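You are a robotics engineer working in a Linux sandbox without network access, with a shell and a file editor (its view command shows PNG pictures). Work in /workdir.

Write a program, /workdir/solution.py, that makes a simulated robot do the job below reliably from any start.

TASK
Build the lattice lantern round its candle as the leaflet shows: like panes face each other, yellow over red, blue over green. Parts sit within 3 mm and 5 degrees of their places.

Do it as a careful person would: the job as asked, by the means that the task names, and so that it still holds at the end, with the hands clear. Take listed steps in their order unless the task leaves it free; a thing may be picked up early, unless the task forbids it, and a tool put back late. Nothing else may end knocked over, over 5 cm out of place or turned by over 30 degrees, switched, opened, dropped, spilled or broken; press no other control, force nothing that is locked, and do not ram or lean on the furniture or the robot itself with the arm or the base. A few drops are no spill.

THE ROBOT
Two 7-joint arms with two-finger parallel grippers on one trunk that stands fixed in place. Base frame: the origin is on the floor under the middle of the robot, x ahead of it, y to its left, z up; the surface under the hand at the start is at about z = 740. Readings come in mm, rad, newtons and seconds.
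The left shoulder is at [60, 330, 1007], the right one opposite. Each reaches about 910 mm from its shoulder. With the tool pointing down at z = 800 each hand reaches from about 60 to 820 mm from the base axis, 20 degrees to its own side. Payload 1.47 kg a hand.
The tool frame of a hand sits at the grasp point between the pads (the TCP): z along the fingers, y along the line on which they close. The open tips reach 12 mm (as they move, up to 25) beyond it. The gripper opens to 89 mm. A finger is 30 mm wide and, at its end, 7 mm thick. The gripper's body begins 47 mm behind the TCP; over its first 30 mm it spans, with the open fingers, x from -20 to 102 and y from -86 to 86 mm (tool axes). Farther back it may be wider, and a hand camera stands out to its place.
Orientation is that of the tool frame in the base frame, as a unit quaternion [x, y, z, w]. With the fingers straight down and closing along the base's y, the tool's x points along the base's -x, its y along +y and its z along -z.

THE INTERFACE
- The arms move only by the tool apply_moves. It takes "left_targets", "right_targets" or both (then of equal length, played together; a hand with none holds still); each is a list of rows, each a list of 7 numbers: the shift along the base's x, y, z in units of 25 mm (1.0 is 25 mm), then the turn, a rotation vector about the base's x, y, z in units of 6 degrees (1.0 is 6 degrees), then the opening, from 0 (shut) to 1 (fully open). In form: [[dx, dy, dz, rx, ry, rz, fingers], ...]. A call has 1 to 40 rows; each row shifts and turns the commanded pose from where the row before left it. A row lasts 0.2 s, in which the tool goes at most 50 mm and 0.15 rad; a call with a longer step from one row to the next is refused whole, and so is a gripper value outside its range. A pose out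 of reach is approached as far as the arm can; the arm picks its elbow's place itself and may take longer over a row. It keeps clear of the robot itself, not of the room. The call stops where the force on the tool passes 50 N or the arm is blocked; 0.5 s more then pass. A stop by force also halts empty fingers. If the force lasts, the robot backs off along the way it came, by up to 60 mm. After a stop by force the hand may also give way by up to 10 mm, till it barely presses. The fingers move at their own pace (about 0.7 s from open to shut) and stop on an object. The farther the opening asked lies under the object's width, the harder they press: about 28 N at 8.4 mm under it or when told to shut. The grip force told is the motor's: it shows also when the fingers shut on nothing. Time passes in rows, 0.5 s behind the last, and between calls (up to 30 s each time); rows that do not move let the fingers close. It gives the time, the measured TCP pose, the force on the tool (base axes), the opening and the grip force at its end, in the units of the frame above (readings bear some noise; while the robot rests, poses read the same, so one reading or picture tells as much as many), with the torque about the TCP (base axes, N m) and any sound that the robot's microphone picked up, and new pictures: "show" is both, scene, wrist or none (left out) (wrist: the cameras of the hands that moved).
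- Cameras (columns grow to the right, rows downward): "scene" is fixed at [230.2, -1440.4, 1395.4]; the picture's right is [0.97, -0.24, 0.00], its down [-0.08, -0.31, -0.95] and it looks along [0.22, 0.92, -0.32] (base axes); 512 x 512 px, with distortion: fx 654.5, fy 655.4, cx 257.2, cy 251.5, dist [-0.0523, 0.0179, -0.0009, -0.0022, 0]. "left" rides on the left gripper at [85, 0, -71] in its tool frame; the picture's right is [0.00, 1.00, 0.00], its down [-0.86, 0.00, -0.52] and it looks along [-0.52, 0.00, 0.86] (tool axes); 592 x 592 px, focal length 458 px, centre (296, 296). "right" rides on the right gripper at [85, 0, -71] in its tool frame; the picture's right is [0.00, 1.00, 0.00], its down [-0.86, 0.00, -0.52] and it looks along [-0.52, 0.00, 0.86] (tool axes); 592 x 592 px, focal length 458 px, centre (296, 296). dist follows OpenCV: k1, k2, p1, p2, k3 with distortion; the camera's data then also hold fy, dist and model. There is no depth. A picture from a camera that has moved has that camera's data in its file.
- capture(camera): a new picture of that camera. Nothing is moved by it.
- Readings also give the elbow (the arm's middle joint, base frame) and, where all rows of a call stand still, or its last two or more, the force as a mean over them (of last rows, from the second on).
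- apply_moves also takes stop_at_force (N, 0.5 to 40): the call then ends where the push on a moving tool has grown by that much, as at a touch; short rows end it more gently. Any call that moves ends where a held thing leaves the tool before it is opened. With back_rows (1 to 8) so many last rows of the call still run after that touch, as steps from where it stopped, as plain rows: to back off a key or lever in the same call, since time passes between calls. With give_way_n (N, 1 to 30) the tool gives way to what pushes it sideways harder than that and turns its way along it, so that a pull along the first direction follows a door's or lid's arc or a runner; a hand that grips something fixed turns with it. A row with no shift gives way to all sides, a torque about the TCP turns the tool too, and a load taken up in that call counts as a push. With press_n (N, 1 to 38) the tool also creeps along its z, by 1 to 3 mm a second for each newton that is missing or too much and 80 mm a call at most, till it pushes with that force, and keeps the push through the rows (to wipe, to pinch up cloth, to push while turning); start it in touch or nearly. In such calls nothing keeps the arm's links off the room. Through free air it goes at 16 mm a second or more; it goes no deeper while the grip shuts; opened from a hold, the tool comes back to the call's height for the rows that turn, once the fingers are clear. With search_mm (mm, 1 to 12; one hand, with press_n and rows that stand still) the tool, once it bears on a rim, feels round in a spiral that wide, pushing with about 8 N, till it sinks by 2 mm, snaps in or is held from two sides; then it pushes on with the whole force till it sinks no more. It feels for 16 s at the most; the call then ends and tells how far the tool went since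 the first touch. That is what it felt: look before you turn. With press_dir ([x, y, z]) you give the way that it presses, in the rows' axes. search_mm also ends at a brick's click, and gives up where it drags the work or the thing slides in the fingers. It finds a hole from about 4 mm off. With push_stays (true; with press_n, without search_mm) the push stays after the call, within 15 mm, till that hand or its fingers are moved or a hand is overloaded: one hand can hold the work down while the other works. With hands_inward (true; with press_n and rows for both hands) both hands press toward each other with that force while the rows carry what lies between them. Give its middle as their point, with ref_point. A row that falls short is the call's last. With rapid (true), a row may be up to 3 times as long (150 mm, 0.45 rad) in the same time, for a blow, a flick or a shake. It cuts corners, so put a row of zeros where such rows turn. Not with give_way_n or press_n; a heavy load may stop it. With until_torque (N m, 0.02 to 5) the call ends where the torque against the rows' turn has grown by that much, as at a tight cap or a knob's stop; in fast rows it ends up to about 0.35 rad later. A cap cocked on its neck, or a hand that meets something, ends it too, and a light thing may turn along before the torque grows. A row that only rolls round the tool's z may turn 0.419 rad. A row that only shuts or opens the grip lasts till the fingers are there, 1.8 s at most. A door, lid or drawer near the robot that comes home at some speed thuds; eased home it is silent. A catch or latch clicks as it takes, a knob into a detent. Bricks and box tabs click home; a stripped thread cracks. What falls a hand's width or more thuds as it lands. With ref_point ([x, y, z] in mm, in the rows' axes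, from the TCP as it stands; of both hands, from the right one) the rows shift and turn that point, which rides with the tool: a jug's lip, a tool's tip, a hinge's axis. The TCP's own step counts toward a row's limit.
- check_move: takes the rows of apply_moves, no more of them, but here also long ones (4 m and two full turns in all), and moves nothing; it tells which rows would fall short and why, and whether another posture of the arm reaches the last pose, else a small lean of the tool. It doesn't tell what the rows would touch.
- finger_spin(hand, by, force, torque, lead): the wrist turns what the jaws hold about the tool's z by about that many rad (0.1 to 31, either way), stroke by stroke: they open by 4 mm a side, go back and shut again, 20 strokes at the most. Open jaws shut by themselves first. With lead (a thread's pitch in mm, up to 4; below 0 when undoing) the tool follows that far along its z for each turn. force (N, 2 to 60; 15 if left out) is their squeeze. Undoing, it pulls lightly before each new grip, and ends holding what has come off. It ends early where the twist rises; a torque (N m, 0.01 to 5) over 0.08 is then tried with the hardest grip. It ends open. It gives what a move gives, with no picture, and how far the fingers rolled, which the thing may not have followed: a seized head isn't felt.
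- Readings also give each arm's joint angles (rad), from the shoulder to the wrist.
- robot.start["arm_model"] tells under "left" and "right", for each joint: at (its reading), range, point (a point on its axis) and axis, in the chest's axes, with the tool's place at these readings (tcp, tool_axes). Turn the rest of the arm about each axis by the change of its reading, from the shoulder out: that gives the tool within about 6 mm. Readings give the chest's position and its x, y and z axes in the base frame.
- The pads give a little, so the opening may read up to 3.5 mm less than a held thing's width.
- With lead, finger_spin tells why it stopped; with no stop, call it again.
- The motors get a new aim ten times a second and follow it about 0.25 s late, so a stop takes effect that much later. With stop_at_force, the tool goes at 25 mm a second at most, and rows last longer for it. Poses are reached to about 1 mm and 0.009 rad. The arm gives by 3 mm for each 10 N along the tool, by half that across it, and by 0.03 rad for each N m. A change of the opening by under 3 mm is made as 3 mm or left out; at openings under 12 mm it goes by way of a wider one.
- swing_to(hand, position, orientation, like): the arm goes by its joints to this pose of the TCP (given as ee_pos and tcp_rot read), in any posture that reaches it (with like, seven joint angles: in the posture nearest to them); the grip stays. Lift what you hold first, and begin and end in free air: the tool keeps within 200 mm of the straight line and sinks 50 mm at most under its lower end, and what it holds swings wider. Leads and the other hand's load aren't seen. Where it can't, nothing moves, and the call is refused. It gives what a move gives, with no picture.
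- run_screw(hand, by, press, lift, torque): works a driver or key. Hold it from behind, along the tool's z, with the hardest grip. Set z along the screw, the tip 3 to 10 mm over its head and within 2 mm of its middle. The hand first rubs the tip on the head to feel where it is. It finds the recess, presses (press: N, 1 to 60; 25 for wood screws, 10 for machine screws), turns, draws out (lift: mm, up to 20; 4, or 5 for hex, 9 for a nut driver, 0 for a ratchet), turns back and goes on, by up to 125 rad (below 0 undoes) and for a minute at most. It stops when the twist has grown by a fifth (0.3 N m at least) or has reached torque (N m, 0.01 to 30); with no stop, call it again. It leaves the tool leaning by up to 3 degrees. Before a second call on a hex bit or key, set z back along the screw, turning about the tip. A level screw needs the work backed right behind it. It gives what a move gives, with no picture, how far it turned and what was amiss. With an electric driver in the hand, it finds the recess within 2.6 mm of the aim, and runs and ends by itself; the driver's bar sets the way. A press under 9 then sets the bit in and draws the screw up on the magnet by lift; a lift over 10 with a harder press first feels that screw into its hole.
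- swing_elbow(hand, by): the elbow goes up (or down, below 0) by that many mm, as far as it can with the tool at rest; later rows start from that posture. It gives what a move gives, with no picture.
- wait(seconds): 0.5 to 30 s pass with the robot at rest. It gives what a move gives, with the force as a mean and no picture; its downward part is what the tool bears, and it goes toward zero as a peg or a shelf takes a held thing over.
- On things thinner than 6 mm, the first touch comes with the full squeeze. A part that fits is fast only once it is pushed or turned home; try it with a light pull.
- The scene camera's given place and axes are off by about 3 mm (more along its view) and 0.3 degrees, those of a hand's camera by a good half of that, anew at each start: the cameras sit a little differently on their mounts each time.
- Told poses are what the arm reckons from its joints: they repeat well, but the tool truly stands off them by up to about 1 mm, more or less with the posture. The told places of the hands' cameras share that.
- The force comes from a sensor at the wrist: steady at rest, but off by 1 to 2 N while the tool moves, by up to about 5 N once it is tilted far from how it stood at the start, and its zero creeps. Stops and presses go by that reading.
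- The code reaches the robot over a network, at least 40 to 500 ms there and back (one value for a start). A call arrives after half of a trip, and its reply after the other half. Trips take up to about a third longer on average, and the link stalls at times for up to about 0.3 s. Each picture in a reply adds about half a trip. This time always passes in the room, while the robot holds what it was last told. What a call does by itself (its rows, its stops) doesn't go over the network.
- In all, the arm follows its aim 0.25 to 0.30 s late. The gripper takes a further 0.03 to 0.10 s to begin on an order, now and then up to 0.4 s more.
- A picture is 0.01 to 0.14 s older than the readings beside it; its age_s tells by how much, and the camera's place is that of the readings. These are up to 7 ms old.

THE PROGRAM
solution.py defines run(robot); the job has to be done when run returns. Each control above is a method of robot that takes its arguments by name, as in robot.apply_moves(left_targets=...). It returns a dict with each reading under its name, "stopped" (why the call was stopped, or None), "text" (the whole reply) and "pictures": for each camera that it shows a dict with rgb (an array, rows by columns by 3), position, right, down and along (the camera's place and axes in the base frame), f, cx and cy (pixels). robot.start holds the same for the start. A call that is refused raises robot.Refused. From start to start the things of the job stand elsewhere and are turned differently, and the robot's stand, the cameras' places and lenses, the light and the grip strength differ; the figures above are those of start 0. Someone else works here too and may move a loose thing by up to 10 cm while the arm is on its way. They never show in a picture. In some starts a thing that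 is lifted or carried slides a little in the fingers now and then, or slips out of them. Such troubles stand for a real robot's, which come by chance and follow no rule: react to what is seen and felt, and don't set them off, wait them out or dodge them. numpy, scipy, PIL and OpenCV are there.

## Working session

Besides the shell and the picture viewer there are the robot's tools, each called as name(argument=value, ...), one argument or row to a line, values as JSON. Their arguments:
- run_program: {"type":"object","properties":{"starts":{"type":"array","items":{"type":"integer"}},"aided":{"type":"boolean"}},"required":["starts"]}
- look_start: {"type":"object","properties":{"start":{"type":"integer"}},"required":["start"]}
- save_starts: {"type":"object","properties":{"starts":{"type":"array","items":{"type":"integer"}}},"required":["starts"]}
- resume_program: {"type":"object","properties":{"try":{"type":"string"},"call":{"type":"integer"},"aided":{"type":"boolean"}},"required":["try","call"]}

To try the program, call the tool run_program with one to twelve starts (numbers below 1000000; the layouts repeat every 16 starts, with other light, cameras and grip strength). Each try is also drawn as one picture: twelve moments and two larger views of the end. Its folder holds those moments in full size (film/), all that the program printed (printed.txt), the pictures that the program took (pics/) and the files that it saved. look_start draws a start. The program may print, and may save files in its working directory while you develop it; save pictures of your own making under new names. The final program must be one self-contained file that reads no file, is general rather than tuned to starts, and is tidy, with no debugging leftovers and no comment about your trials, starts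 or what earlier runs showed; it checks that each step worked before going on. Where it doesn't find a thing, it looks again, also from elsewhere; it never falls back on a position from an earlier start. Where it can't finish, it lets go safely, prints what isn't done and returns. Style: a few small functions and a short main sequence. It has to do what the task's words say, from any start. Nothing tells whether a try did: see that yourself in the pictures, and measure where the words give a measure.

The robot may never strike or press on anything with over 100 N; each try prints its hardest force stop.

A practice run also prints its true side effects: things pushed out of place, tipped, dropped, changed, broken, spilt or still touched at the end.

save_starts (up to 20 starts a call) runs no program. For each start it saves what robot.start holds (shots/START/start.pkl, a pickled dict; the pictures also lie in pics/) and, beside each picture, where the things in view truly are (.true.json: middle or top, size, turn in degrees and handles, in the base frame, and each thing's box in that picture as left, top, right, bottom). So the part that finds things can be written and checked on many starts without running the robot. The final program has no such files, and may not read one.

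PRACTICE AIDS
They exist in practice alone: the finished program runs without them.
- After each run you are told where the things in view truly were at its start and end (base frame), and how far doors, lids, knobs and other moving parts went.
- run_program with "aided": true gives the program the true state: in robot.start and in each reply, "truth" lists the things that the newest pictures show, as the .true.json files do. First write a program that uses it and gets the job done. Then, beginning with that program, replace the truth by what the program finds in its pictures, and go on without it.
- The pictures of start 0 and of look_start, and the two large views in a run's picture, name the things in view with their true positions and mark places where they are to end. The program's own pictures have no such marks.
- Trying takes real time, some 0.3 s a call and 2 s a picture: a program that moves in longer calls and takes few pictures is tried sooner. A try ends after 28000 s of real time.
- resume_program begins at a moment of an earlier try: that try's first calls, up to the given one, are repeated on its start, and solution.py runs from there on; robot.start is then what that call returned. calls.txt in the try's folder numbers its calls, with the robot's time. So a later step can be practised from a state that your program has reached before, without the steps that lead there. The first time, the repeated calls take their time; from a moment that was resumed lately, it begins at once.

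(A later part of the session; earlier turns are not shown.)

```bash
cd /workdir && cat dev/p5_arm.py dev/p6_bench.py
```

```text
# ------------------------------------------------------------------ the arms

WIDE_OPEN = 88.8
DOWN = turn(Y, 180)
CAMERA_PLACE = np.array([85.0, 0.0, -71.0])


class Setback(Exception):
    """A step did not work out, and may be tried again after a new look."""


def tip(opening):
    """How far the fingers reach beyond the TCP."""
    return np.interp(opening, [0, 20, 40, 55, 70, 80, 89], [24.6, 25.2, 24.1, 22, 18.7, 15.5, 12])


def hand_bulk(narrow, wide, margin=0.0):
    """The room that a hand takes while its fingers go from one opening to another."""
    inner, outer, end = narrow / 2, wide / 2 + margin, max(tip(narrow), tip(wide))
    finger = [box(15 + margin, (inner, outer + 7), (end - 41, end)),
              box(8 + margin, (inner + 7, outer + 13), (end - 41, end - 9)),
              box(15 + margin, (inner + 2, outer + 22), (end - 56, end - 41)),
              box(15 + margin, (10, max(56 + margin, outer + 45)), (-70, end - 56))]
    body = [box(20 + margin, 56, (-72, -45)), box(38, 56, (-200, -72)), box((-58, -30), 18, (-135, -85)),
            box((20, 75), 25, (-110, -72)), box((72, 110), 28, (-110, -60)), box(120, 120, (-330, -200))]
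    return Boxes.around(*finger, *[piece * [1, -1, 1] for piece in finger], *body)


def fingertips_shape():
    """The ends of the wide open fingers: a rubber pad on a slightly larger plate."""
    layers = [hull(box(half, y, (-20, end - 2)), box(half - 2, y, (-20, end))) + [0.4, 0, 0]
              for half, y, end in [(14.7, (44.4, 46.4), 9.4), (15.6, (46.4, 51.4), 10.4)]]
    return Shape(*layers, *[layer * [1, -1, 1] for layer in layers])


class Arm:
    """An arm with its hand and camera.

    Bias is how far its readings lie from its camera's told places. Offset is added
    to both, so that the two arms agree on where things are.
    """

    def __init__(self, robot, side):
        self.robot, self.side, self.sign = robot, side, 1 if side == "left" else -1
        self.shoulder = np.array(robot.start["chest position"]) + [60, 330 * self.sign, 0]
        self.bias = self.offset = np.zeros(3)
        camera = camera_pose(robot.start["pictures"][side])
        self.bias = carry(self.read(robot.start), CAMERA_PLACE) - pos(camera)
        self.pose = self.read(robot.start)
        self.told_mount = self.mount = inv(self.pose) @ camera
        self.table_tint = None
        self.fingers = WIDE_OPEN
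        self.hold = None

    def read(self, reply):
        self.opening = reply[f"{self.side}_opening"]
        pose = shift(reply[f"{self.side}_ee_pos"] - self.bias + self.offset)
        pose[:3, :3] = Rotation.from_quat(reply[f"{self.side}_tcp_rot"]).as_matrix()
        return pose

    @property
    def bulk(self):
        return hand_bulk(self.opening, self.opening).at(self.pose)

    @property
    def load(self):
        """The room that the held part takes, in the tool's frame."""
        return self.hold.kind.shape.bulk.at(self.hold.pose)

    def distance(self, pose):
        return length((pos(pose) - self.shoulder)[:2])

    def wrist(self, pose):
        return pos(pose) - 247 * pose[:3, 2] - self.shoulder

    def spare_reach(self, pose):
        wrist = self.wrist(pose)
        along = wrist @ pose[:3, 2]
        return 643 - np.hypot(along, np.sqrt(wrist @ wrist - along ** 2) - 76)

    def roll(self, pose):
        """The last joint's angle at a pose that points down: 180 is the middle of its range."""
        ahead = np.cross(pose[:3, 1], Z) - pose[:3, 0]
        return self.sign * (heading(ahead) - heading(self.wrist(pose))) % 360

    def reaches(self, pose):
        return self.spare_reach(pose) > 0 and abs(self.roll(pose) - 180) < 155

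    def down_at(self, point, roll):
        return shift(point) @ turn(Z, heading(point - self.shoulder) + self.sign * roll) @ DOWN

    def leant(self, pose, pivot):
        """The pose, leant about a point as far as the arm needs to reach it."""
        axis = unit(np.cross(pivot - self.shoulder, Z))
        poses = [about(shift(pivot), turn(axis, lean)) @ pose for lean in range(0, 46, 3)]
        return next((pose for pose in poses if self.spare_reach(pose) > 4), poses[-1])

    def posture(self, pose):
        """Joint angles, with the elbow up, that about give a pose that points down."""
        wrist = self.wrist(pose)
        out, up = length(wrist[:2]) - 76, wrist[2]
        upper, lower, span = 297.7, 351.2, min(np.hypot(out, up), 645)
        shoulder = np.arctan2(out, up) - np.arccos((upper ** 2 + span ** 2 - lower ** 2) / (2 * upper * span)) - 0.177
        elbow = np.pi - np.arccos((upper ** 2 + lower ** 2 - span ** 2) / (2 * upper * lower)) + 0.4
        return [np.radians(-self.sign * heading(wrist)), shoulder, 0, elbow, 0, np.pi - shoulder - elbow,
                np.radians(self.roll(pose) - 180)]

    def swing(self, pose, posture=None):
        """Goes to a pose by the joints, through free air."""
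        try:
            reply = self.robot.swing_to(hand=self.side, position=(pos(pose) + self.bias - self.offset).tolist(),
                                        orientation=Rotation.from_matrix(pose[:3, :3]).as_quat().tolist(),
                                        like=[float(joint) for joint in posture or self.posture(pose)])
        except self.robot.Refused as refusal:
            raise Setback(f"the {self.side} arm cannot get there ({refusal})") from None
        if not self.arrived(reply, pose):
            raise Setback(f"the {self.side} arm stopped short ({reply['stopped']})")

    def move(self, pose, step=20.0, touch=None):
        """Goes straight to a pose. With touch it ends at that force, and tells whether it did."""
        way, spin = pos(pose) - pos(self.pose), rotvec(pose @ inv(self.pose))
        count = min(40, 1 + int(max(length(way) / step, length(spin) / 5)))
        row = [*(way / count / 25).tolist(), *(spin / count / 6).tolist(), min(1.0, float(self.fingers) / WIDE_OPEN)]
        guard = {"stop_at_force": touch} if touch else {}
        try:
            reply = self.robot.apply_moves(**{f"{self.side}_targets": [row] * count}, **guard)
        except self.robot.Refused as refusal:
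            raise Setback(f"the {self.side} arm cannot get there ({refusal})") from None
        if not self.arrived(reply, pose) and not (touch and reply["stopped"]):
            raise Setback(f"the {self.side} arm stopped short ({reply['stopped'] or 'out of reach'})")
        return bool(reply["stopped"])

    def arrived(self, reply, goal):
        reached = self.read(reply)
        there = not reply["stopped"] and "out of reach" not in reply["text"]
        self.pose = goal if there else reached
        return not reply["stopped"] and difference(reached, goal)[0] < 8

    def feel(self, pose, force=8):
        return self.move(pose, step=4, touch=force)

    def set_fingers(self, opening):
        if opening != self.fingers:
            self.fingers = opening
            self.move(self.pose)

    def holding(self):
        return self.hold is not None and abs(self.opening - self.hold.grip.width + 0.5) < 2.8

    def release(self):
        opening, self.hold = self.hold.grip.opening, None
        self.set_fingers(opening)


# ------------------------------------------------------------- ways to grip

SEAT, PASS, MOVE = "to seat it", "to pass it to the other hand", "to set it down elsewhere"


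@dataclass
class Grip:
    """A way to hold a part: the tool's pose in the part's frame, what it is good for and what it costs.

    A pane at the end of the arm's reach is first rocked toward the robot in its slot.
    """
    tool: np.ndarray
    rock: np.ndarray
    width: float
    opening: float
    depth: float
    use: str
    cost: float


@dataclass
class Hold:
    """A part in a hand: its pose in the tool's frame, and where it was taken from."""
    kind: Kind
    grip: Grip
    pose: np.ndarray
    origin: np.ndarray


def either_way(*sizes):
    return (0, *sizes, *[-size for size in sizes])


def grips(use, tips, along, closing, width, depth, backs, slides=(0,), pitches=either_way(8, 16), rocks=(0,), turns=2):
    """Grips with the fingertips at a point, or somewhat back from it, beside it or leaning."""
    site = shift(tips)
    site[:3, :3] = np.column_stack([np.cross(closing, along), closing, along])
    return [Grip(site @ shift(slide, 0, -back - 0.26 * abs(pitch)) @ spin @ turn(Y, pitch) @ shift(0, 0, -tip(width)),
                 rocked(rock), width, width + 13 + 1.5 * abs(rock), depth - back, use,
                 80 * back / depth + abs(slide) + abs(pitch) + 4 * abs(rock) + abs(tips[0]))
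            for back, slide, pitch, rock, spin in itertools.product(backs, slides, pitches, rocks, spins(turns))]


def makeshift_grips(shape):
    """Any grips across a box-like shape in which both pads cover some of it."""
    half, found = shape.corners.max(0), []
    pad = np.mgrid[-14:15:2, 0:1, -20:0].reshape(3, -1).T
    for along, closing, across in itertools.permutations([X, Y, Z]):
        width, side = 2 * half @ closing, half @ across
        if width < 75:
            pads = [pad + [0, sign * (width / 2 - 0.5), tip(width)] for sign in (1, -1)]
            found += [grip for grip in grips(MOVE, along * (half @ along - 16), -along, closing, width, 16,
                                             (0, 6, 10, 13), either_way(side / 2 + 10, side), either_way(20, 40))
                      if min(shape.contains(carry(grip.tool, points)).sum() for points in pads) > 10]
    return found


PANE_GRIPS = (grips(SEAT, (0, 0, 5), -Z, Y, 4, 19, (0, 4, 8), pitches=either_way(6), rocks=either_way(4, 7, 10))
              + grips(PASS, (0, -1.2, 0), -Y, X, 69, 3.2, (-4, -1.5, 0), either_way(12), pitches=(0,))
              + grips(PASS, (21, 0, 0), -X, Y, 4, 13.5, (0,), pitches=(0,))
              + makeshift_grips(PANE_SHAPE))
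GRIPS = {
    BASE: grips(MOVE, (0, 0, 1.5), -Z, Y, 39, 7.5, (0,), pitches=either_way(5, 10), turns=12),
    CANDLE: (grips(SEAT, (0, 0, -8), -Z, Y, 30, 30, (0, 5, 9, 13, 17), turns=1)
             + grips(PASS, (0, -12, -16), -Y, X, 30, 27, (0, 4, 8), either_way(4, 8))),
    POST: (grips(SEAT, (0, 0, 26), -Z, Y, 20, 42, (0,), pitches=either_way(8, 16, 24), turns=1)
           + grips(PASS, (0, -8.5, -8), -Y, X, 20, 18.5, (0, 3, 6, 10), (0, 12, 25, 40))),
    RAIL: (grips(SEAT, (0, 0, -5.7), -Z, Y, 12, 12.7, (0, 1, 2.5, 4, 6), either_way(6, 12), either_way(8, 16, 24), turns=1)
           + grips(PASS, (0, -4.8, 0), -Y, X, 69, 10.8, (0, 1, 2.5), either_way(5, 10))
           + grips(PASS, (33, -4.8, 0), -Y, Z, 14, 10.8, (0, 1, 2.5))
           + makeshift_grips(RAIL_SHAPE)),
    FRAME: grips(SEAT, (0, 40.5, -5.5), -Z, Y, 25, 12.5, (0, 1.5, 3), either_way(8), either_way(8)),
    ROOF: grips(SEAT, (0, 0, 28.5), -Z, Y, 21, 23.5, (0,), turns=12),
    **{kind: PANE_GRIPS for kind in PANES},
}


# ----------------------------------------------------------------- the bench

EASY_REACH = 640.0
# Places of the left hand, and rolls, from which it overlooks its half of the table.
OUTLOOKS = [(430, 470, 70), (650, 470, 85), (690, 320, 180), (650, 130, 290), (430, 130, 300), (440, 330, 335)]


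def find_board(parts, slots, span, holder):
    """The room taken by the board in whose slots these parts stand."""
    standing = [part.pose for part in parts if abs(part.pose[2, 2]) > 0.95]
    places, slots = np.reshape([pos(pose) * [1, 1, 0] for pose in standing], (-1, 3)), np.array(slots, float)

    def misses(frame):
        return length(places[:, None] - carry(frame, slots))

    if len(standing) < 2:
        return Boxes()
    frame = max((shift(place) @ turn(Z, wrap(heading(pose[:, 0]), 90)) @ shift(-slot)
                 for place, pose in zip(places, standing) for slot in slots), key=lambda f: (misses(f) < 12).sum())
    seen, slot = np.nonzero(misses(frame) < 12)
    a, b = places[seen] - places[seen].mean(0), slots[slot] - slots[slot].mean(0)
    yaw = heading([(a * b).sum(), np.cross(b, a)[:, 2].sum()])
    frame = shift(places[seen].mean(0) + TABLE * Z) @ turn(Z, yaw) @ shift(-slots[slot].mean(0))
    return Boxes.around(box(span, 120, (0, 10)), *[box(*holder, (10, 21)) + slot for slot in slots]).at(frame)


class Bench:
    """The two arms and what is known of the things on the table."""

    def __init__(self, robot):
        self.arms = [Arm(robot, "left"), Arm(robot, "right")]
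        self.random = np.random.default_rng(0)
        self.table = self.bare = self.likely = self.base = None
        self.leaflet = self.boards = Boxes()
        self.loose, self.seated = [], []

    def other(self, arm):
        return self.arms[arm is self.arms[0]]

    def nearest_arm(self, pose):
        return min(self.arms, key=lambda arm: arm.distance(pose))

    def lantern(self, but=None):
        """The room taken by the base and the parts on it."""
        if self.base is None or but is self.base:
            return Boxes()
        return self.base.bulk + bulk_of(place for place in self.seated if place is not but).at(self.base.pose)

    def things(self, but=None):
        return self.leaflet + self.lantern(but) + bulk_of(part for part in self.loose if part is not but)

    def blockers(self, but=None):
        """What may hide a part from a camera."""
        return self.things(but) + self.boards.at(shift(0, 0, -2))

    def obstacles(self, arm, but=None):
        """What a hand has to keep clear of."""
        table = Boxes.around(box((250, 1200), 900, (TABLE - 50, TABLE)))
        return self.things(but) + self.boards + table + self.other(arm).bulk

    def aloft(self, arm, pose):
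        """The pose above this one at which the hand, with what it holds, passes over everything."""
        top = TABLE + (208 if any(place.kind is ROOF for place in self.seated) else 155)
        other = self.other(arm)
        if other.hold:
            top = max(top, other.pose[2, 3] + max(60, 110 * other.pose[2, 0]),
                      other.load.at(other.pose).corners()[..., 2].max())
        points = carry(arm.hold.pose, arm.hold.kind.shape.corners) if arm.hold else 25 * Z[None]
        raised = lifted(pose, max(0, top + 28 - carry(pose, points)[:, 2].min()))
        return arm.leant(raised, carry(raised, points).mean(0) * [1, 1, 0] + (top + 28) * Z)

    def rise(self, arm):
        pose = self.aloft(arm, arm.pose)
        if pose[2, 3] > arm.pose[2, 3] + 5:
            arm.move(pose)

    def travel(self, arm, pose):
        """Brings the hand over a pose, with the other one out of its way."""
        if not self.other(arm).hold:
            self.park(self.other(arm))
        self.rise(arm)
        arm.swing(self.aloft(arm, pose))

    def park(self, arm):
        place = arm.shoulder + [300, 70 * arm.sign, 70]
        if length(pos(arm.pose) - place) > 20:
            self.rise(arm)
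            arm.swing(arm.down_at(place, 250))

    def look(self, arm):
        arm.move(arm.pose)
        picture = arm.robot.capture(camera=arm.side)["pictures"][arm.side]
        return View(picture, arm, arm.bulk + self.other(arm).bulk)

    def look_round(self, arm, point, rolls=(60, 180, 300), back=0.0, higher=0.0):
        """Pictures of a point from several sides."""
        if not arm.hold:
            arm.set_fingers(WIDE_OPEN)
        views = []
        for roll in sorted(rolls, reverse=bool(arm.roll(arm.pose) > 180)):
            pose = arm.down_at(point, roll) @ shift(back, 0, 0)
            pose[2, 3] = max(TABLE + 208, point[2] + 120) + higher
            self.travel(arm, arm.leant(pose, point))
            views.append(self.look(arm))
        return views

    def survey(self, scatter=0.0):
        """Pictures of the whole table, from places that are scattered by so much."""
        views = []
        for arm in self.arms:
            self.rise(arm)
            arm.set_fingers(WIDE_OPEN)
            for x, y, roll in OUTLOOKS + scatter * self.random.uniform(-1, 1, (len(OUTLOOKS), 3)):
                self.travel(arm, arm.down_at(np.array([x, y * arm.sign, TABLE + 310]), np.clip(roll, 25, 335)))
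                views.append(self.look(arm))
            if arm.table_tint is None:
                arm.table_tint = table_tint(views[-len(OUTLOOKS):])
        return views

    def woodwork(self, pose):
        """The base and the posts and frame on it, were it at this pose, each with what may hide it."""
        pieces, around = [Part(BASE, UPRIGHT), *self.seated], self.blockers(but=self.base)
        return [(piece.kind, pose @ piece.pose, around + bulk_of(p for p in pieces if p is not piece).at(pose))
                for piece in pieces if piece.kind in (BASE, POST, FRAME)]

    def measure_lantern(self, views, start):
        """The lantern's pose on the table near a start, and how well the pictures agree with it."""
        sights = [sight for kind, pose, blockers in self.woodwork(start)
                  for sight in sights_of(views, kind, pose, start, blockers)]
        pose = start @ nudge(align(sights, [3, 3, 0.01, 0.001, 0.001, 2], (10, 7, 5, 3, 2)))
        return pose, agreement(views, *self.woodwork(pose))

    def find_lantern(self, views):
        """Finds the base with the parts on it, in its old place or elsewhere."""
        before = self.base.pose
        starts = [shift((pos(guess) - pos(before)) * [1, 1, 0]) @ before
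                  @ turn(Z, wrap(heading(guess[:, 0]) - heading(before[:, 0]), 90))
                  for guess, _ in guesses(views, BASE, 3, self.leaflet, self.likely, TABLE)]
        pose, score = max((self.measure_lantern(views, start) for start in [before, *starts]), key=lambda r: r[1])
        if score < LIKELY:
            raise Setback("the lantern is not to be seen")
        self.base.pose = pose

    def find_base(self, views):
        found = find(views, BASE, 1, self.leaflet, self.likely, TABLE)
        if not found:
            raise Setback("the base is not to be seen")
        self.base = found[0]

    def find_parts(self, views):
        """Finds the base and the parts that are not yet on it."""
        self.loose = []
        if self.seated:
            self.find_lantern(views)
        else:
            self.find_base(views)
        wanted = [place.kind for step in STEPS for place in step if place not in self.seated]
        for kind in (FRAME, ROOF, POST, CANDLE, BLUE, YELLOW, GREEN, RED, RAIL):
            if kind in wanted:
                self.loose += find(views, kind, wanted.count(kind), self.things(), self.likely)

    def doubt(self, part):
        """Makes the place of a part that a close look did not bear out less likely in later searches."""
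        self.likely *= 1 - 0.4 * disc(pos(part.pose), 16)


def table_tint(views):
    """The tints of the table, as those of most of what is bright in front of the robot."""
    points = np.mgrid[450:720:8, -450:450:8, TABLE:TABLE + 1].reshape(3, -1).T
    found = np.vstack([sample(tints(view.rgb), view.project(points)[None])[0][view.shows(points, view.hands)]
                       for view in views])
    return np.median(found[found[:, 2] > np.percentile(found[:, 2], 90) - 0.5], 0)


def calibrate(bench, arm, middle):
    """Measures how the camera sits on the hand, from the fingertips and the base seen from all sides.

    The arm's offset is then chosen so that it sees the top of the base at middle.
    """
    views = bench.look_round(arm, middle, (40, 220)) + bench.look_round(arm, middle, (130, 310), higher=80)
    bench.find_base(views)
    base, mount, blockers = bench.base.pose, arm.told_mount, bench.things(but=bench.base)
    sights = [(view, BASE.shape, BASE.colour, blockers + view.hands,
               lambda x, tool=view.tool: inv(tool @ mount @ nudge(x[:6])) @ base @ nudge(x[6:])) for view in views]
    fingertips = fingertips_shape()
    sights += [(view, fingertips, "black", Boxes(), lambda x: inv(mount @ nudge(x[:6]))) for view in views]
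    x = align(sights, [1.5, 1.5, 3, 0.17, 0.17, 0.17, 5, 5, 5, 2, 2, 3], (14, 10, 6, 3, 2, 2))
    arm.mount, base = mount @ nudge(x[:6]), levelled(base @ nudge(x[6:]))
    if min(agreement([view], (BASE, base, blockers)) for view in views) < SURE or length(middle - pos(base)) > 8:
        raise Setback("the pictures of the base do not agree")
    change = middle - pos(base)
    arm.offset, arm.pose, bench.base.pose = arm.offset + change, shift(change) @ arm.pose, shift(change) @ base


def take_stock(bench):
    """Finds the table, the leaflet, the parts and their boards, and calibrates the cameras."""
    views = bench.survey(scatter=0 if bench.table is None else 40)
    (bench.table, bench.bare), bench.leaflet = find_table(views), find_leaflet(views)
    bench.likely = ramp(bench.table, -50, 40)
    bench.find_parts(views)
    middle = pos(bench.base.pose) * [1, 1, 0] + (TABLE - BASE.shape.corners[:, 2].min()) * Z
    for arm in reversed(bench.arms):
        calibrate(bench, arm, middle)
    bench.find_parts(views)
    if len(bench.loose) < sum(map(len, STEPS)):
        bench.find_parts(views + bench.survey(scatter=50))
    posts, panes = ([part for part in bench.loose if part.kind in kinds] for kinds in ([POST], PANES))
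    bench.boards = (find_board(posts, [(0, y, 0) for y in (-84, -28, 28, 84)], (-257, 33), (12, 12))
                    + find_board(panes, [(x, y, 0) for x in (-60, -20, 20, 60) for y in (-55, 55)], (-207, 83), (9, 45)))
```

```bash
cd /workdir && cat dev/p7_job.py
```

```text
# ---------------------------------------------------------------- picking up

def inspect(bench, arm, part):
    """Measures a part from close by. One that the other hand holds may have slid in it."""
    middle, giver = pos(part.pose), bench.other(arm)
    views, blockers = bench.look_round(arm, middle), bench.blockers(but=part)
    if giver.hold:
        starts = [shift(out * giver.pose[:3, 2] - down * Z) @ part.pose for out in (0, 7) for down in (0, 6, 12)]
    else:
        starts = [part.pose] + [guess for guess, _ in guesses(views, part.kind, 1, blockers, disc(middle, 30))]
    pose, score = search(views, part.kind, starts, blockers, 4)
    if score < SURE + 0.1 or difference(pose, levelled(pose))[1] > 12:
        views += bench.look_round(arm, middle, (30, 120, 240), back=30)
        pose, score = search(views, part.kind, starts + [pose], blockers, 12)
    if score < SURE:
        bench.doubt(part)
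        raise Setback(f"the {part.kind.name} is not where it was seen")
    if part.kind is CANDLE and abs(pose[2, 2]) < 0.7:
        pose = max((pose, pose @ turn(Y, 180)), key=lambda end: wick_contrast(views, end, blockers))
    part.pose = pose


def backed_off(tool, distance):
    """The tool's pose farther up, with the fingers kept in their planes."""
    closing = tool[:3, 1]
    return shift(distance * unit(Z - closing[2] * closing)) @ tool


def has_room(tool, grip, margin, obstacles):
    """Whether a hand can come down to a pose, and open and shut there."""
    hand = hand_bulk(grip.width, grip.opening, margin)
    return all(hand.at(backed_off(tool, height)).gap(obstacles) > 0.3 for height in (0, 35, 90))


def entry(place):
    """How far above its place a part first meets what guides it."""
    if place.kind in (RAIL, *PANES):
        return 124 - carry(place.pose, place.kind.shape.corners)[:, 2].min()
    return 13


def seating(bench, arm, grip, place):
    """The best of the like poses in which a part can be set in its place with this grip, if there is one."""
    options, obstacles = [], bench.things()
    for likeness in place.kind.likenesses:
        tool = bench.base.pose @ place.pose @ likeness @ grip.tool
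        above = lifted(tool, entry(place) + 5)
        if likeness[2, 2] > 0 and arm.reaches(above) and has_room(tool, grip, 1, obstacles):
            options.append((abs(arm.roll(tool) - 180) - 4 * min(arm.spare_reach(above), 40), place.pose @ likeness))
    return min(options, key=lambda option: option[0])[1] if options else None


def choose_grip(bench, arm, part, place):
    """The best grip for which there is room, and the like pose of the part that it refers to.

    With no place given, any grip will do.
    """
    options, obstacles = [], bench.obstacles(arm, but=part)
    for likeness, grip in itertools.product(part.kind.likenesses, GRIPS[part.kind]):
        pose = part.pose @ likeness
        tool = pose @ grip.rock @ grip.tool
        if tool[2, 2] < -0.68 and (grip.use != MOVE or not place) and arm.reaches(lifted(tool, grip.depth + 12)):
            cost = grip.cost + angle(tool[:3, 2], -Z) / 2 + abs(arm.roll(tool) - 180) / 30
            options += [(cost, 4, grip, pose, tool), (cost + 10, 1, grip, pose, tool)]
    for _, margin, grip, pose, tool in sorted(options, key=lambda option: option[0]):
        if has_room(tool, grip, margin, obstacles):
            if not place or grip.use == PASS or seating(bench, arm, grip, place) is not None:
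                return grip, pose
    return None


def grasp(bench, arm, part, grip, pose):
    """Shuts the hand on a part, after a last look from just above it."""
    reach = grip.rock @ grip.tool
    arm.set_fingers(grip.opening)
    bench.travel(arm, pose @ reach)
    arm.move(arm.leant(backed_off(pose @ reach, grip.depth + 22), pos(pose)), step=15)
    views, blockers = [bench.look(arm)], bench.blockers(but=part)
    seen = fit(views, part.kind, pose, shift(pos(pose)), [1.5, 1.5, 0.1, 0.05, 0.05, 0.5], blockers, (7, 4, 2))
    if difference(seen, pose)[0] > 4 or agreement(views, (part.kind, seen, blockers)) < SEEN:
        raise Setback(f"the {part.kind.name} has moved")
    tool = seen @ reach
    arm.move(backed_off(tool, grip.depth + 6), step=8)
    if arm.feel(tool, force=6):
        if arm.pose[2, 3] > tool[2, 3] + 0.4 * grip.depth:
            raise Setback(f"the fingers met something on their way to the {part.kind.name}")
        arm.move(lifted(arm.pose, 1))
    arm.set_fingers(0)
    arm.hold = Hold(part.kind, grip, inv(arm.pose) @ seen @ grip.rock, seen @ grip.rock)
    if not arm.holding():
        raise Setback(f"the fingers did not shut on the {part.kind.name}")
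    bench.loose = [other for other in bench.loose if other is not part]


def lift(bench, arm):
    """Draws what the hand holds straight out of its holder, and raises it."""
    arm.move(lifted(arm.pose, 25), step=6)
    bench.rise(arm)
    check_hold(arm)


def check_hold(arm):
    if not arm.holding():
        raise Setback(f"the {arm.hold.kind.name} has slipped out of the fingers")


def offering(bench, giver):
    """A level pose over the table in which a hand holds its part upright, and the posture for it."""
    level = turn(X, 90 * giver.sign) @ turn(Z, 90 * giver.sign)
    roll = max((0, 90, 180, 270), key=lambda roll: (level @ turn(Z, -roll * giver.sign) @ giver.hold.pose)[2, 2])
    hand, things = hand_bulk(0, WIDE_OPEN) + giver.load, bench.things()
    options = []
    for x, y, height in itertools.product(range(420, 601, 30), range(0, 181, 30), range(190, 311, 20)):
        pose = shift(x, y * giver.sign, TABLE + height) @ level @ turn(Z, -roll * giver.sign)
        if bench.other(giver).distance(pose) < EASY_REACH:
            aside = length((pos(pose) - pos(bench.base.pose))[:2])
            options.append((height - min(read_map(bench.table, pos(pose)), 120) - min(aside, 110), pose))
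    for _, pose in sorted(options, key=lambda option: option[0]):
        if min(hand.at(pose @ shift(0, 0, -back)).gap(things) for back in (0, 70)) > 15:
            return pose, [0.17, 0.21, 0.02, 2.28, 1.72, 1.45, np.radians(roll) - 2.5]
    raise Setback("there is no room to pass the part from hand to hand")


def pass_over(bench, giver, place):
    """Turns a part upright that was taken lying, and has the other hand take it from above."""
    taker = bench.other(giver)
    pose, posture = offering(bench, giver)
    high = TABLE + 330 - pose[2, 3]
    giver.move(giver.leant(lifted(giver.pose, 50), pos(giver.pose)))
    giver.swing(giver.down_at(pos(pose) + [0, 120 * giver.sign, high], 180 + np.degrees(posture[6])))
    giver.swing(lifted(pose, high), posture)
    giver.move(pose)
    check_hold(giver)
    part = Part(place.kind, giver.pose @ giver.hold.pose)
    inspect(bench, taker, part)
    choice = choose_grip(bench, taker, part, place)
    if not choice or choice[0].use != SEAT:
        raise Setback(f"the other hand cannot take the {place.kind.name}")
    grasp(bench, taker, part, *choice)
    taker.hold.origin = None
    giver.release()
    giver.move(giver.pose @ shift(0, 0, -70), step=12)
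    giver.move(lifted(giver.pose @ shift(0, 0, -90), high))
    bench.park(giver)
    return taker


def fetch(bench, place):
    """Takes up a part for this place, and returns the arm that holds it upright."""
    parts = [part for part in bench.loose if part.kind is place.kind]
    if not parts:
        raise Setback(f"no {place.kind.name} is to be seen")
    for part in sorted(parts, key=lambda part: bench.nearest_arm(part.pose).distance(part.pose)):
        arm = bench.nearest_arm(part.pose)
        inspect(bench, arm, part)
        choice = choose_grip(bench, arm, part, place)
        if choice:
            grasp(bench, arm, part, *choice)
            lift(bench, arm)
            return pass_over(bench, arm, place) if arm.hold.grip.use == PASS else arm
    make_room(bench, parts[0])
    raise Setback(f"there was no room to take the {place.kind.name}")


# -------------------------------------------------------------- setting down

def free_spots(bench, part):
    """Poses on the table that leave room round a part, the nearest first."""
    flat = levelled(part.pose)
    flat[:3, 3] = 0
    corners, others = carry(flat, part.kind.shape.corners), bench.things(but=part) + bench.boards
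    spots = [shift(x, y, TABLE - corners[:, 2].min()) @ flat for x in range(380, 760, 10) for y in range(-560, 561, 10)]
    for spot in sorted(spots, key=lambda spot: length(pos(spot) - pos(part.pose))):
        if read_map(bench.table, pos(spot)) > length(corners).max() and Part(part.kind, spot).bulk.gap(others) > 22:
            yield spot


def put_down(bench, arm, pose):
    """Lowers the held part onto a pose under it, and lets go."""
    tool = pose @ inv(arm.hold.pose)
    arm.move(lifted(tool, min(40, arm.pose[2, 3] - tool[2, 3])), step=15)
    arm.feel(lifted(tool, -8), force=10)
    arm.release()
    arm.move(lifted(arm.pose, 40), step=10)
    bench.rise(arm)


def put_away(bench, arm):
    """Puts the held part back where it came from, or else on a free spot."""
    spot = arm.hold.origin
    if spot is None:
        size = length(arm.hold.kind.shape.corners).max()
        spot = next((spot for spot in free_spots(bench, Part(arm.hold.kind, arm.pose @ arm.hold.pose))
                     if arm.distance(spot) < EASY_REACH + 60 and read_map(bench.bare, pos(spot)) > size), None)
    if spot is None:
        raise Setback("there is no free spot on the table")
    bench.travel(arm, spot @ inv(arm.hold.pose))
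    put_down(bench, arm, spot)


def make_room(bench, hemmed_in):
    """Sets a part that cannot be taken as it should on a free spot, or else its nearest neighbour."""
    for part in sorted(bench.loose, key=lambda part: part.bulk.gap(hemmed_in.bulk))[:3]:
        arm = bench.nearest_arm(part.pose)
        if part.kind not in (POST, *PANES) and choose_grip(bench, arm, part, None):
            inspect(bench, arm, part)
            choice = choose_grip(bench, arm, part, None)
            if choice:
                grasp(bench, arm, part, *choice)
                lift(bench, arm)
                arm.hold.origin = None
                put_away(bench, arm)
                return


def bring_base_near(bench):
    """Carries the base by its ring to where both arms reach all of it, unless it stands there."""
    base = bench.base
    if max(arm.distance(base.pose) for arm in bench.arms) < EASY_REACH + 5 and angle(base.pose[:3, 2], Z) < 2:
        return
    arm, others = bench.nearest_arm(base.pose), bench.things(but=base)
    inspect(bench, arm, base)
    choice = choose_grip(bench, arm, base, None)
    spot = next((spot for spot in free_spots(bench, base)
                 if max(each.distance(spot) for each in bench.arms) < EASY_REACH - 5
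                 and all(base.bulk.at(shift(share * (pos(spot) - pos(base.pose)) + 12 * Z)).gap(others) > 0
                         for share in (0.2, 0.4, 0.6, 0.8))), None)
    if not choice or spot is None:
        raise Setback("the base cannot be brought nearer")
    grasp(bench, arm, base, choice[0], choice[1])
    spot = spot @ inv(base.pose) @ choice[1]
    arm.move(lifted(arm.pose, 20), step=5)
    arm.feel(lifted(spot @ inv(arm.hold.pose), arm.hold.origin[2, 3] + 20 - spot[2, 3]))
    base.pose = arm.pose @ arm.hold.pose
    base.pose[2, 3] = spot[2, 3]
    put_down(bench, arm, base.pose)
    inspect(bench, arm, base)
    if difference(base.pose, spot)[0] > 8:
        raise Setback("the base did not get to its spot")


# ------------------------------------------------------------------ building

AIM_OFFSETS = [(0, 0), (0, 0), (1.5, 0), (-1.5, 0), (0, 1.5), (0, -1.5)]


def sight_held(bench, arm, view):
    """Measures how the part sits in the fingers, for it may have slid down in them."""
    hold, blockers = arm.hold, bench.things()
    tool = view.tool
    frame = shift(carry(tool, 15 * Z)) @ turn(Z, heading(tool[:, 1]) - 90)
    leeway = [0.5, 0.3, 3, 1.5 if hold.kind is FRAME else 0.3, 1, 3 if hold.kind is ROOF else 0.3]
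    results = []
    for slide in (0, 3, 6, 9, 12, 15, -3):
        pose = fit([view], hold.kind, lifted(tool @ hold.pose, -slide), frame, leeway, blockers, (6, 4, 2))
        results.append((agreement([view], (hold.kind, pose, blockers)) - 0.001 * abs(slide), inv(tool) @ pose))
    hold.pose = max(results, key=lambda result: result[0])[1]


def sight_lantern(bench, views):
    """Measures where the lantern stands, and tells whether that is still about where it stood."""
    pose, score = bench.measure_lantern(views, bench.base.pose)
    if score < LIKELY or difference(pose, bench.base.pose)[0] > 5:
        return False
    bench.base.pose = pose
    return True


def sight(bench, arm):
    """Looks at the held part and the lantern, and tells whether that stood where it should; if not, finds it."""
    view = bench.look(arm)
    check_hold(arm)
    sight_held(bench, arm, view)
    view.hands += arm.load.at(view.tool)
    if sight_lantern(bench, [view]):
        return True
    views = bench.look_round(arm, pos(bench.base.pose), back=20, higher=80)
    for view in views:
        view.hands += arm.load.at(view.tool)
    bench.find_lantern(views)
    return False


def lower_into(bench, arm, place, offset):
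    """Lowers the held part into its place, and tells whether it went home."""
    goal = seating(bench, arm, arm.hold.grip, place)
    if goal is None:
        raise Setback(f"the place of the {place.kind.name} is out of reach")

    def tool(height):
        return shift(*offset, height) @ bench.base.pose @ goal @ inv(arm.hold.pose)

    bench.travel(arm, tool(0) @ shift(-25, 0, 0))
    if not sight(bench, arm):
        return False
    arm.move(bench.aloft(arm, tool(0)))
    arm.move(tool(entry(place) + 16), step=15)
    if not sight(bench, arm):
        return False
    arm.move(tool(entry(place) + 10), step=5)
    arm.feel(tool(-8))
    check_hold(arm)
    if arm.pose[2, 3] > tool(3)[2, 3]:
        sight_held(bench, arm, bench.look(arm))
    if arm.pose[2, 3] < tool(4.5)[2, 3]:
        return True
    arm.move(tool(entry(place) + 10), step=6)
    return False


def install(bench, place):
    """Fetches a part and sets it in its place. One that slips out on the way is looked for there first."""
    arm, home = fetch(bench, place), False
    with suppress(Setback):
        home = any(lower_into(bench, arm, place, offset) for offset in AIM_OFFSETS)
    if arm.holding() and not home:
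        raise Setback(f"the {place.kind.name} does not go into its place")
    depth = arm.hold.grip.depth
    arm.release()
    bench.seated.append(place)
    if home:
        arm.move(lifted(arm.pose, max(depth + 5, entry(place))), step=12)
    else:
        check_places(bench, [place])


def check_places(bench, places):
    """Looks at the lantern from all sides. A part that is not in its place counts as loose again."""
    arm = min(bench.arms, key=lambda arm: difference(arm.pose, bench.base.pose)[0])
    views = bench.look_round(arm, carry(bench.base.pose, places[0].pose[2, 3] * Z), (45, 135, 225, 315), back=35)
    if not sight_lantern(bench, views):
        raise Setback("the lantern has moved")
    for place in places:
        goal = bench.base.pose @ place.pose
        pose, score = measure(views, place.kind, [goal], bench.blockers(but=place))
        if score < SEEN or length(pos(pose) - pos(goal)) > 4.5:
            bench.seated.remove(place)
            raise Setback(f"the {place.kind.name} is not in its place")


def do_step(bench, step):
    for place in step:
        if place not in bench.seated:
            if not bench.seated:
                bring_base_near(bench)
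            install(bench, place)
    check_places(bench, step)


def free_hands(bench):
    """Puts down whatever is held, and takes both hands out of the way."""
    for arm in sorted(bench.arms, key=lambda arm: arm.holding()):
        with suppress(Setback):
            if arm.holding():
                put_away(bench, arm)
        with suppress(Setback):
            if arm.hold:
                arm.release()
            bench.park(arm)


def persist(bench, action, *arguments, tries=8):
    """Does an action; after a setback it frees the hands, looks for the parts anew and tries again."""
    for attempt in range(tries):
        try:
            if attempt and action is not take_stock:
                bench.find_parts(bench.survey(scatter=min(20 * attempt, 60)))
            return action(bench, *arguments)
        except Setback as setback:
            print(f"Setback: {setback}.")
            free_hands(bench)
    raise Setback("too many setbacks")


def run(robot):
    bench = Bench(robot)
    try:
        persist(bench, take_stock)
        for step in STEPS:
            persist(bench, do_step, step)
        print("The lantern is built.")
    except Setback:
        missing = [place.kind.name for step in STEPS for place in step if place not in bench.seated]
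        print("Not done: " + (", ".join(missing) or "the last check of the lantern") + ".")
    free_hands(bench)
```

```bash
cd /workdir && cat dev/replay.py dev/rec.py dev/inject.py dev/build.sh dev/sum.sh dev/lg.sh dev/bench_insp.py dev/moved.py dev/ed.py; ls runs; df -h . | tail -1
```

```text
import os,sys,glob,pickle,types
os.environ['OPENBLAS_NUM_THREADS']='1'
sys.path.insert(0,'/workdir/dev')
from core import *
import core
np.set_printoptions(suppress=True,precision=1,linewidth=200)
KINDS={k.name:k for k in [BASE,CANDLE,POST,RAIL,FRAME,ROOF,*PANES]}
def P(T): return '%s y%.1f t%.1f'%(pos(T),heading(T[:,0]),angle(T[:3,2],Z))
class Run:
    def __init__(s,d):
        s.d=d=glob.glob('/workdir/runs/'+d)[0]
        r=pickle.load(open(d+'/rec.pkl','rb'));s.vs=r['views'];s.calls=r['calls']
        s.cams={k:types.SimpleNamespace(told_mount=v[0],mount=v[1],table_tint=v[2],offset=v[3] if v[3] is not None and np.ndim(v[3])==1 else np.zeros(3),side=k) for k,v in r['cams'].items()}
        s.pics=sorted([p for p in glob.glob(d+'/pics/*.png')+glob.glob(d+'/pics/*.jpg') if not os.path.basename(p).startswith('000')],key=lambda p:int(os.path.basename(p).split('_')[0]))
    def view(s,i,hands=None):
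        m=s.vs[i];cam=s.cams[m['side']];T=m['tool']@cam.told_mount
        pic=dict(rgb=cv2.imread(s.pics[i])[...,::-1].copy(),position=pos(T),right=T[:3,0],down=T[:3,1],along=T[:3,2],f=m['focal'],cx=m['centre'][0]+.5,cy=m['centre'][1]+.5)
        v=View(pic,cam,hands if hands is not None else hand_bulk(88.8,88.8).at(m['tool']));v.idx=i;return v
    def dec(s,a):
        if isinstance(a,tuple):
            if a[0]=='V': return s.view(a[1],s.dec(a[2]))
            if a[0]=='B': return Boxes(*[np.float64(x) for x in a[1:]])
            if a[0]=='K': return KINDS[a[1]]
            if a[0]=='P': return Part(KINDS[a[1]],a[2].copy())
        if isinstance(a,list): return [s.dec(b) for b in a]
        return a
    def call(s,k):
        name,n,args,st,truth=s.calls[k]
        b=Bench.__new__(Bench)
        for key in st: setattr(b,key,s.dec(st[key]))
        places=[p for step in STEPS for p in step]
        b.seated=[min((q for q in places if q.kind is p.kind),key=lambda q:length(pos(q.pose)-pos(p.pose))) for p in b.seated]
        b.likely=np.ones(MAP_SIZE[::-1],np.float32)
        s.truth=truth
        rb=types.SimpleNamespace(start=pickle.load(open('/workdir/shots/0/start.pkl','rb')));b.arms=[Arm(rb,'left'),Arm(rb,'right')]
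        for a in b.arms: a.pose=a.down_at(a.shoulder+[300,70*a.sign,70],250)
        return b,s.dec(args)
def draw(view,parts,blockers=Boxes(),crop=None,scale=1,colours=[(0,255,0),(255,0,0),(0,0,255),(255,0,255)]):
    im=cv2.resize(view.rgb,None,fx=scale,fy=scale,interpolation=cv2.INTER_CUBIC)
    for j,group in enumerate(parts):
        for p in (group if isinstance(group,list) else [group]):
            t=Trace(view,p.kind.shape,p.kind.colour,inv(view.pose)@p.pose,(blockers(p) if callable(blockers) else blockers)+view.hands,2)
            for o in t.origins: cv2.circle(im,tuple(np.int32(np.round((o+.5)*scale-.5)).tolist()),1,colours[j%4],-1)
    if crop is not None:
        c=np.int32(view.project(np.array([crop[0]]))[0]*scale);h=int(crop[1]*scale)
        im=cv2.getRectSubPix(im,(2*h,2*h),(float(c[0]),float(c[1])))
    return im
def save(ims,name,cols=3):
    while len(ims)%cols: ims.append(ims[0]*0)
    cv2.imwrite(name,np.vstack([np.hstack(ims[i:i+cols]) for i in range(0,len(ims),cols)])[...,::-1])


# ======== development recorder
import pickle as _pk, builtins as _bi, traceback as _tb, time as _tm
np.set_printoptions(suppress=True,precision=1,linewidth=200)
_F=open('out.txt','w');_V=[];_C=[];_S={'clock':0,'truth':None,'n':0,'depth':0}
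def _log(*a): _bi.print('%4d %5.0f'%(_S['n'],_S['clock']),*a,file=_F,flush=True)
def print(*a): _log('PRINT',*a);'Setback' in a[0] or _bi.print(a[0][:60])
def _p(T): return '%s y%.1f t%.1f'%(pos(T),heading(T[:,0]),angle(T[:3,2],Z))
def _err(kind,T):
    c=[t for t in _S['truth'] or [] if kind.name in t['name']]
    if not c: return ''
    t=min(c,key=lambda t:length(np.array(t['centre'])-pos(T)));d=pos(T)-t['centre']-9.5*Z*(kind is BASE)
    return 'ERR %s %.0f tilt%d'%(d,wrap(heading(T[:,0])-t['yaw'],90),t['tilt']) if length(d)<30 else ''
def _enc(a):
    if isinstance(a,View): return ('V',a.idx,_enc(a.hands))
    if isinstance(a,Boxes): return ('B',np.float32(a.middles),np.float32(a.axes),np.float32(a.halves))
    if isinstance(a,Kind): return ('K',a.name)
    if isinstance(a,Part): return ('P',a.kind.name,a.pose.copy())
    if isinstance(a,list): return [_enc(b) for b in a]
    return a
def _state(b): return dict(base=_enc(b.base),loose=_enc(b.loose),seated=_enc(b.seated),leaflet=_enc(b.leaflet),boards=_enc(b.boards))
def _rec(name,*a): _C.append((name,_S['n'],_enc(list(a)),_state(_S['bench']),_S['truth']));return len(_C)-1
class _Robot:
    def __init__(s,r): s.r=r;s.start=r.start;s.Refused=r.Refused
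    def __getattr__(s,n):
        def f(**k):
            try: d=getattr(s.r,n)(**k)
            except s.r.Refused as e: _log('REFUSED',n,{a:np.round(b,2).tolist() for a,b in k.items() if a in('position','orientation','like')},str(e)[:200]);raise
            _S['n']+=1;_S['clock']=d.get('clock',_S['clock']);_S['truth']=d.get('truth') or _S['truth']
            if n!='capture':
                h=k.get('hand') or ('left' if 'left_targets' in k else 'right')
                ex=[l[:170] for l in d['text'].split('\n') if not l.startswith(('left_','right_','chest','clock')) and l.strip() and 'as much as was asked' not in l and 'joints allow' not in l]
                if ex or d['stopped']: _log('  !',n[:5],h[0],np.array(d[h+'_ee_pos']),'F',np.array(d[h+'_contact_force']),'op',d[h+'_opening'],ex)
                if n=='swing_to':
                    dq=np.abs(np.array(d[h+'_joint angles'])-k['like']).max();e=np.array(d[h+'_ee_pos'])-k['position']
                    if dq>.7 or length(e)>2 or _S['n']<12: _log('  swing',h[0],np.array(k['position']),e,np.round(d[h+'_joint angles'],2).tolist(),np.round(k['like'],2).tolist())
            return d
        return f
def _wrap(name,after,cls=None):
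    o=getattr(cls,name) if cls else globals()[name]
    def f(*a,**k):
        _S[name]=_S.get(name,0)+1;pre=_PRE[name](*a) if name in _PRE else None
        try: r=o(*a,**k)
        finally: _S[name]-=1
        after(r,*a) if pre is None else after(r,pre,*a)
        return r
    setattr(cls,name,f) if cls else globals().__setitem__(name,f)
_PRE={'sight_held':lambda b,a,v:(a.hold.pose.copy(),_rec('held',v,a.hold.kind,a.hold.pose.copy())),'sight_lantern':lambda b,v,h=Boxes():(b.base.pose.copy(),_rec('lantern',v,h),_S.__setitem__('ag',[])),
      'install':lambda b,p:_log('=====',p.kind.name,pos(p.pose)),'__init__':lambda b,r:_S.__setitem__('bench',b),'check_places':lambda b,s:_log('===== check'),'find_parts':lambda b,v:(_rec('parts',v),)}
_wrap('__init__',lambda *a:0,Bench);_wrap('install',lambda *a:0);_wrap('check_places',lambda *a:0);_wrap('find',lambda *a:0)
def _a(v,b,arm): v.idx=len(_V);_V.append(dict(side=arm.side,tool=v.told_tool,focal=v.focal,centre=v.centre,n=_S['n'],aim=arm.pose))
_wrap('look',_a,Bench)
def _a(r,views,kind,starts,bl,n=0):
    if not _S.get('find') and not _S.get('search'): _log(' measure #%d'%_rec('measure',views,kind,starts,bl,r[0]),kind.name,_p(r[0]),'d%.1f s%.2f'%(difference(r[0],starts[0])[0],r[1]),_err(kind,r[0]))
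_wrap('measure',_a);_wrap('search',_a)
def _a(r,views,*pc):
    kind,pose,bl=pc[0]
    _S.setdefault('ag',[]).append(round(float(r),2))
    if _S.get('grasp'): _log(' last look #%d'%_rec('last',views,kind,pose,bl),_p(pose),'s%.2f'%r,_err(kind,pose))
_wrap('agreement',_a)
_wrap('wick_contrast',lambda r,*a:_log(' wick %.0f'%r))
_wrap('grasp',lambda r,b,a,p,g,T:_log(' grasped',a.side,'op',a.opening,'cost %.0f depth %.1f use %s lean %.0f roll %.0f'%(g.cost,g.depth,g.use[3:7],angle(a.pose[:3,2],-Z),a.roll(a.pose))))
_wrap('choose_grip',lambda r,*a:r or _log(' NO GRIP'))
_wrap('offering',lambda r,*a:_log(' offer',pos(r[0]),r[1][6]))
def _a(r,pre,b,a,v):
    T=v.tool;_log(' held #%d'%pre[1],pos(a.hold.pose)-pos(pre[0]),rotvec(a.hold.pose@inv(pre[0])),'s%.2f'%max(_S['ag'][-7:]),_err(a.hold.kind,T@a.hold.pose))
_wrap('sight_held',_a)
_wrap('sight_lantern',lambda r,pre,b,*a:_log(' lantern #%d'%pre[1],r,pos(b.base.pose)-pos(pre[0]),rotvec(b.base.pose@inv(pre[0])),_S['ag'],_err(BASE,b.base.pose)))
def _a(r,arm,pose,force=0):
    if arm.hold or r: _log(' feel',r,'above goal %.1f'%(arm.pose[2,3]-pose[2,3]-8*bool(_S.get('lower_into'))))
_wrap('feel',_a,Arm);_wrap('lower_into',lambda r,*a:r or _log(' NOT HOME'))
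_wrap('calibrate',lambda r,b,a,m:_log('calib',a.side,'off',a.offset,pos(inv(a.told_mount)@a.mount),rotvec(inv(a.told_mount)@a.mount).round(2).tolist(),_p(b.base.pose),_S['ag'][-4:],_err(BASE,b.base.pose)))
_wrap('find_parts',lambda r,pre,b,v:_log('parts #%d'%pre[0],len(b.loose),'base',_p(b.base.pose),' '.join('%s(%.0f,%.0f,%.0f|%.0f)'%(p.kind.name[:3],*pos(p.pose),angle(p.pose[:3,2],Z)) for p in b.loose)),Bench)
_o=free_hands
def free_hands(b):
    _o(b);_S['fails']=_S.get('fails',0)*(_S.get('ns')==len(b.seated))+1;_S['ns']=len(b.seated)
    if _S['fails']>=5: raise RuntimeError('dev abort')
_run=run
def run(robot):
    t=_tm.process_time()
    try: _run(_Robot(robot))
    except Exception: _log(_tb.format_exc());_bi.print(_tb.format_exc()[-60:])
    finally:
        _log('cpu',_tm.process_time()-t)
        _pk.dump(dict(views=_V,calls=_C,cams={a.side:(a.told_mount,a.mount,a.table_tint,a.offset) for a in _S['bench'].arms}),open('rec.pkl','wb'))

# ---- dev: injected drops
_lift=lift;_done=set();_rng=[]
def lift(bench,arm):
    if not _rng: _rng.append(np.random.default_rng(int(abs(arm.bias[0])*1e6)))
    n=len(bench.seated)
    if n not in _done:
        _done.add(n)
        if _rng[0].random()<(.5 if arm.hold.kind in(ROOF,FRAME) else .25):
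            arm.move(lifted(arm.pose,25),step=6);h=_rng[0].uniform(30,150);arm.move(arm.leant(lifted(arm.pose,h),pos(arm.pose)));arm.set_fingers(arm.hold.grip.opening)
            raise Setback('INJECTED %d'%h)
    _lift(bench,arm)
#!/bin/bash
# build.sh [clean|extra files]
cd /workdir/dev; cat p[1-7]_*.py > core.py
if [ "$1" = clean ]; then cp core.py ../solution.py; else cat core.py "$@" rec.py > ../solution.py; fi
python3 -c "import time;t=time.time();import core;print('ok',round(time.time()-t,1))"; wc -l ../solution.py
#!/bin/bash
# compact summary of runs
for d in "$@"; do echo "## $d"; grep -E "feel|=====|PRINT|cpu|Error|NO GRIP|offer" $d/out.txt | sed -E 's/.*===== check.*//; s/.*===== ([a-z]{3}).*/|\1/; s/.*feel (T|F)[a-z]+ above goal (.*)/\1\2/; s/^ *([0-9]+) +[0-9]+ PRINT (Setback: )?(the )?(.{0,60}).*/<\1 \4>/; s/.*offer.*/HO/; s/.*NO GRIP/NG/; s/^ *([0-9]+) +([0-9]+) cpu ([0-9]+).*/n\1 t\2 cpu\3/' | sed -E "s#^T-?[012]\.[0-9]\$##; s#there was no room to take the#noroom#; s#is not where it was seen#notthere#; s#the fingers did not shut on the#noshut#; s#fingers did not shut on the#noshut#; s#fingers met something on their way to the#met#; s#INJECTED#INJ#; s#arm stopped short .stopped in row##" | tr '\n' ' ' | sed -E 's/ +/ /g' | cut -c1-${W:-900}; echo; done
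#!/bin/bash
# lg.sh run from to
awk -v a=$2 -v b=$3 '$1>=a && $1<=b' /workdir/runs/$1/out.txt | grep -v -E "${X:-parts #|lantern #}" | sed -E 's/\[0\.[0-9]+(, 0\.[0-9]+)*\]//; s/^ *([0-9]+) +[0-9]+/\1/; s/ +/ /g' | cut -c1-${W:-170}
from bench_held import *
import time
R={}
for s in sys.argv[1:]:
    r=Run('012_start'+s);seen=set()
    for k,c in enumerate(r.calls):
        if c[0]!='measure' or (len(c[2][0])==4 and r.calls[k-1][1]==c[1]): continue
        key=(c[2][1][1],*np.round(pos(c[2][4])/15),len(c[2][0]))
        if key in seen: continue
        seen.add(key)
        b,(v,kind,starts,bl,res)=r.call(k)
        t=time.time();p0,s0=measure(v,kind,starts,bl);p1,s1=search(v,kind,starts,bl,4);t=time.time()-t
        e0,e1=tr(r,kind,p0),tr(r,kind,p1)
        R.setdefault(kind.name.split()[-1],[]).append((s1,t))
        if kind is not BASE and e1 is not None and max(length(e0),length(e1))>4 or s1<.5 or s1-s0>.08: print(s,k,kind.name,len(v),e0,'%.2f'%s0,e1,'%.2f'%s1,'t%.0f'%angle(p1[:3,2],Z))
for k,e in R.items(): e=np.array(e);print(k,len(e),np.percentile(e[:,0],[0,25,50,100]).round(2).tolist(),'time %.1f'%e[:,1].mean())
from replay import *
r=Run(sys.argv[1]);prev=None
for k,c in enumerate(r.calls):
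    T=[t for t in c[4] if sys.argv[2] in t['name'] and t['centre'][2]<780]
    if prev:
        D=[]
        for t in T:
            c0=[np.array(t['centre'])-p['centre'] for p in prev if p['name']==t['name']]
            if c0: D.append(min(c0,key=length))
        if D and length(np.median(D,0))>1.4: print('n%d %s %s'%(c[1],c[0],np.median(D,0)),end='; ')
    prev=T or prev
print()
import re
def sub(f,*pairs):
    s=open(f).read()
    for a,b in zip(pairs[::2],pairs[1::2]):
        assert s.count(a)==1,(f,s.count(a),a)
        s=s.replace(a,b)
    open(f,'w').write(s)
def redef(f,name,text,indent=''):
    s=open(f).read()
    m=re.search(r'^%s(def|class) %s\b.*?\n(?=\n*(^ {0,%d}[^\s)]|\Z))'%(indent,name,len(indent)),s,re.S|re.M)
    assert m,name
    open(f,'w').write(s[:m.start()]+text.lstrip('\n')+(s[m.end():] if text else s[m.end():].lstrip('\n')))
002_start4
004_start0
005_start0
006_start0
007_start9
008_start9
009_start13
010_start1
010_start11
010_start2
010_start3
010_start4
010_start5
010_start6
010_start8
011_start0
011_start13
012_start1
012_start2
012_start3
012_start4
012_start6
012_start7
012_start8
012_start9
013_start1
013_start10
013_start11
013_start12
013_start14
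013_start15
013_start5
013_start8
/dev/vda        252G  4.5G   77G   6% /
```

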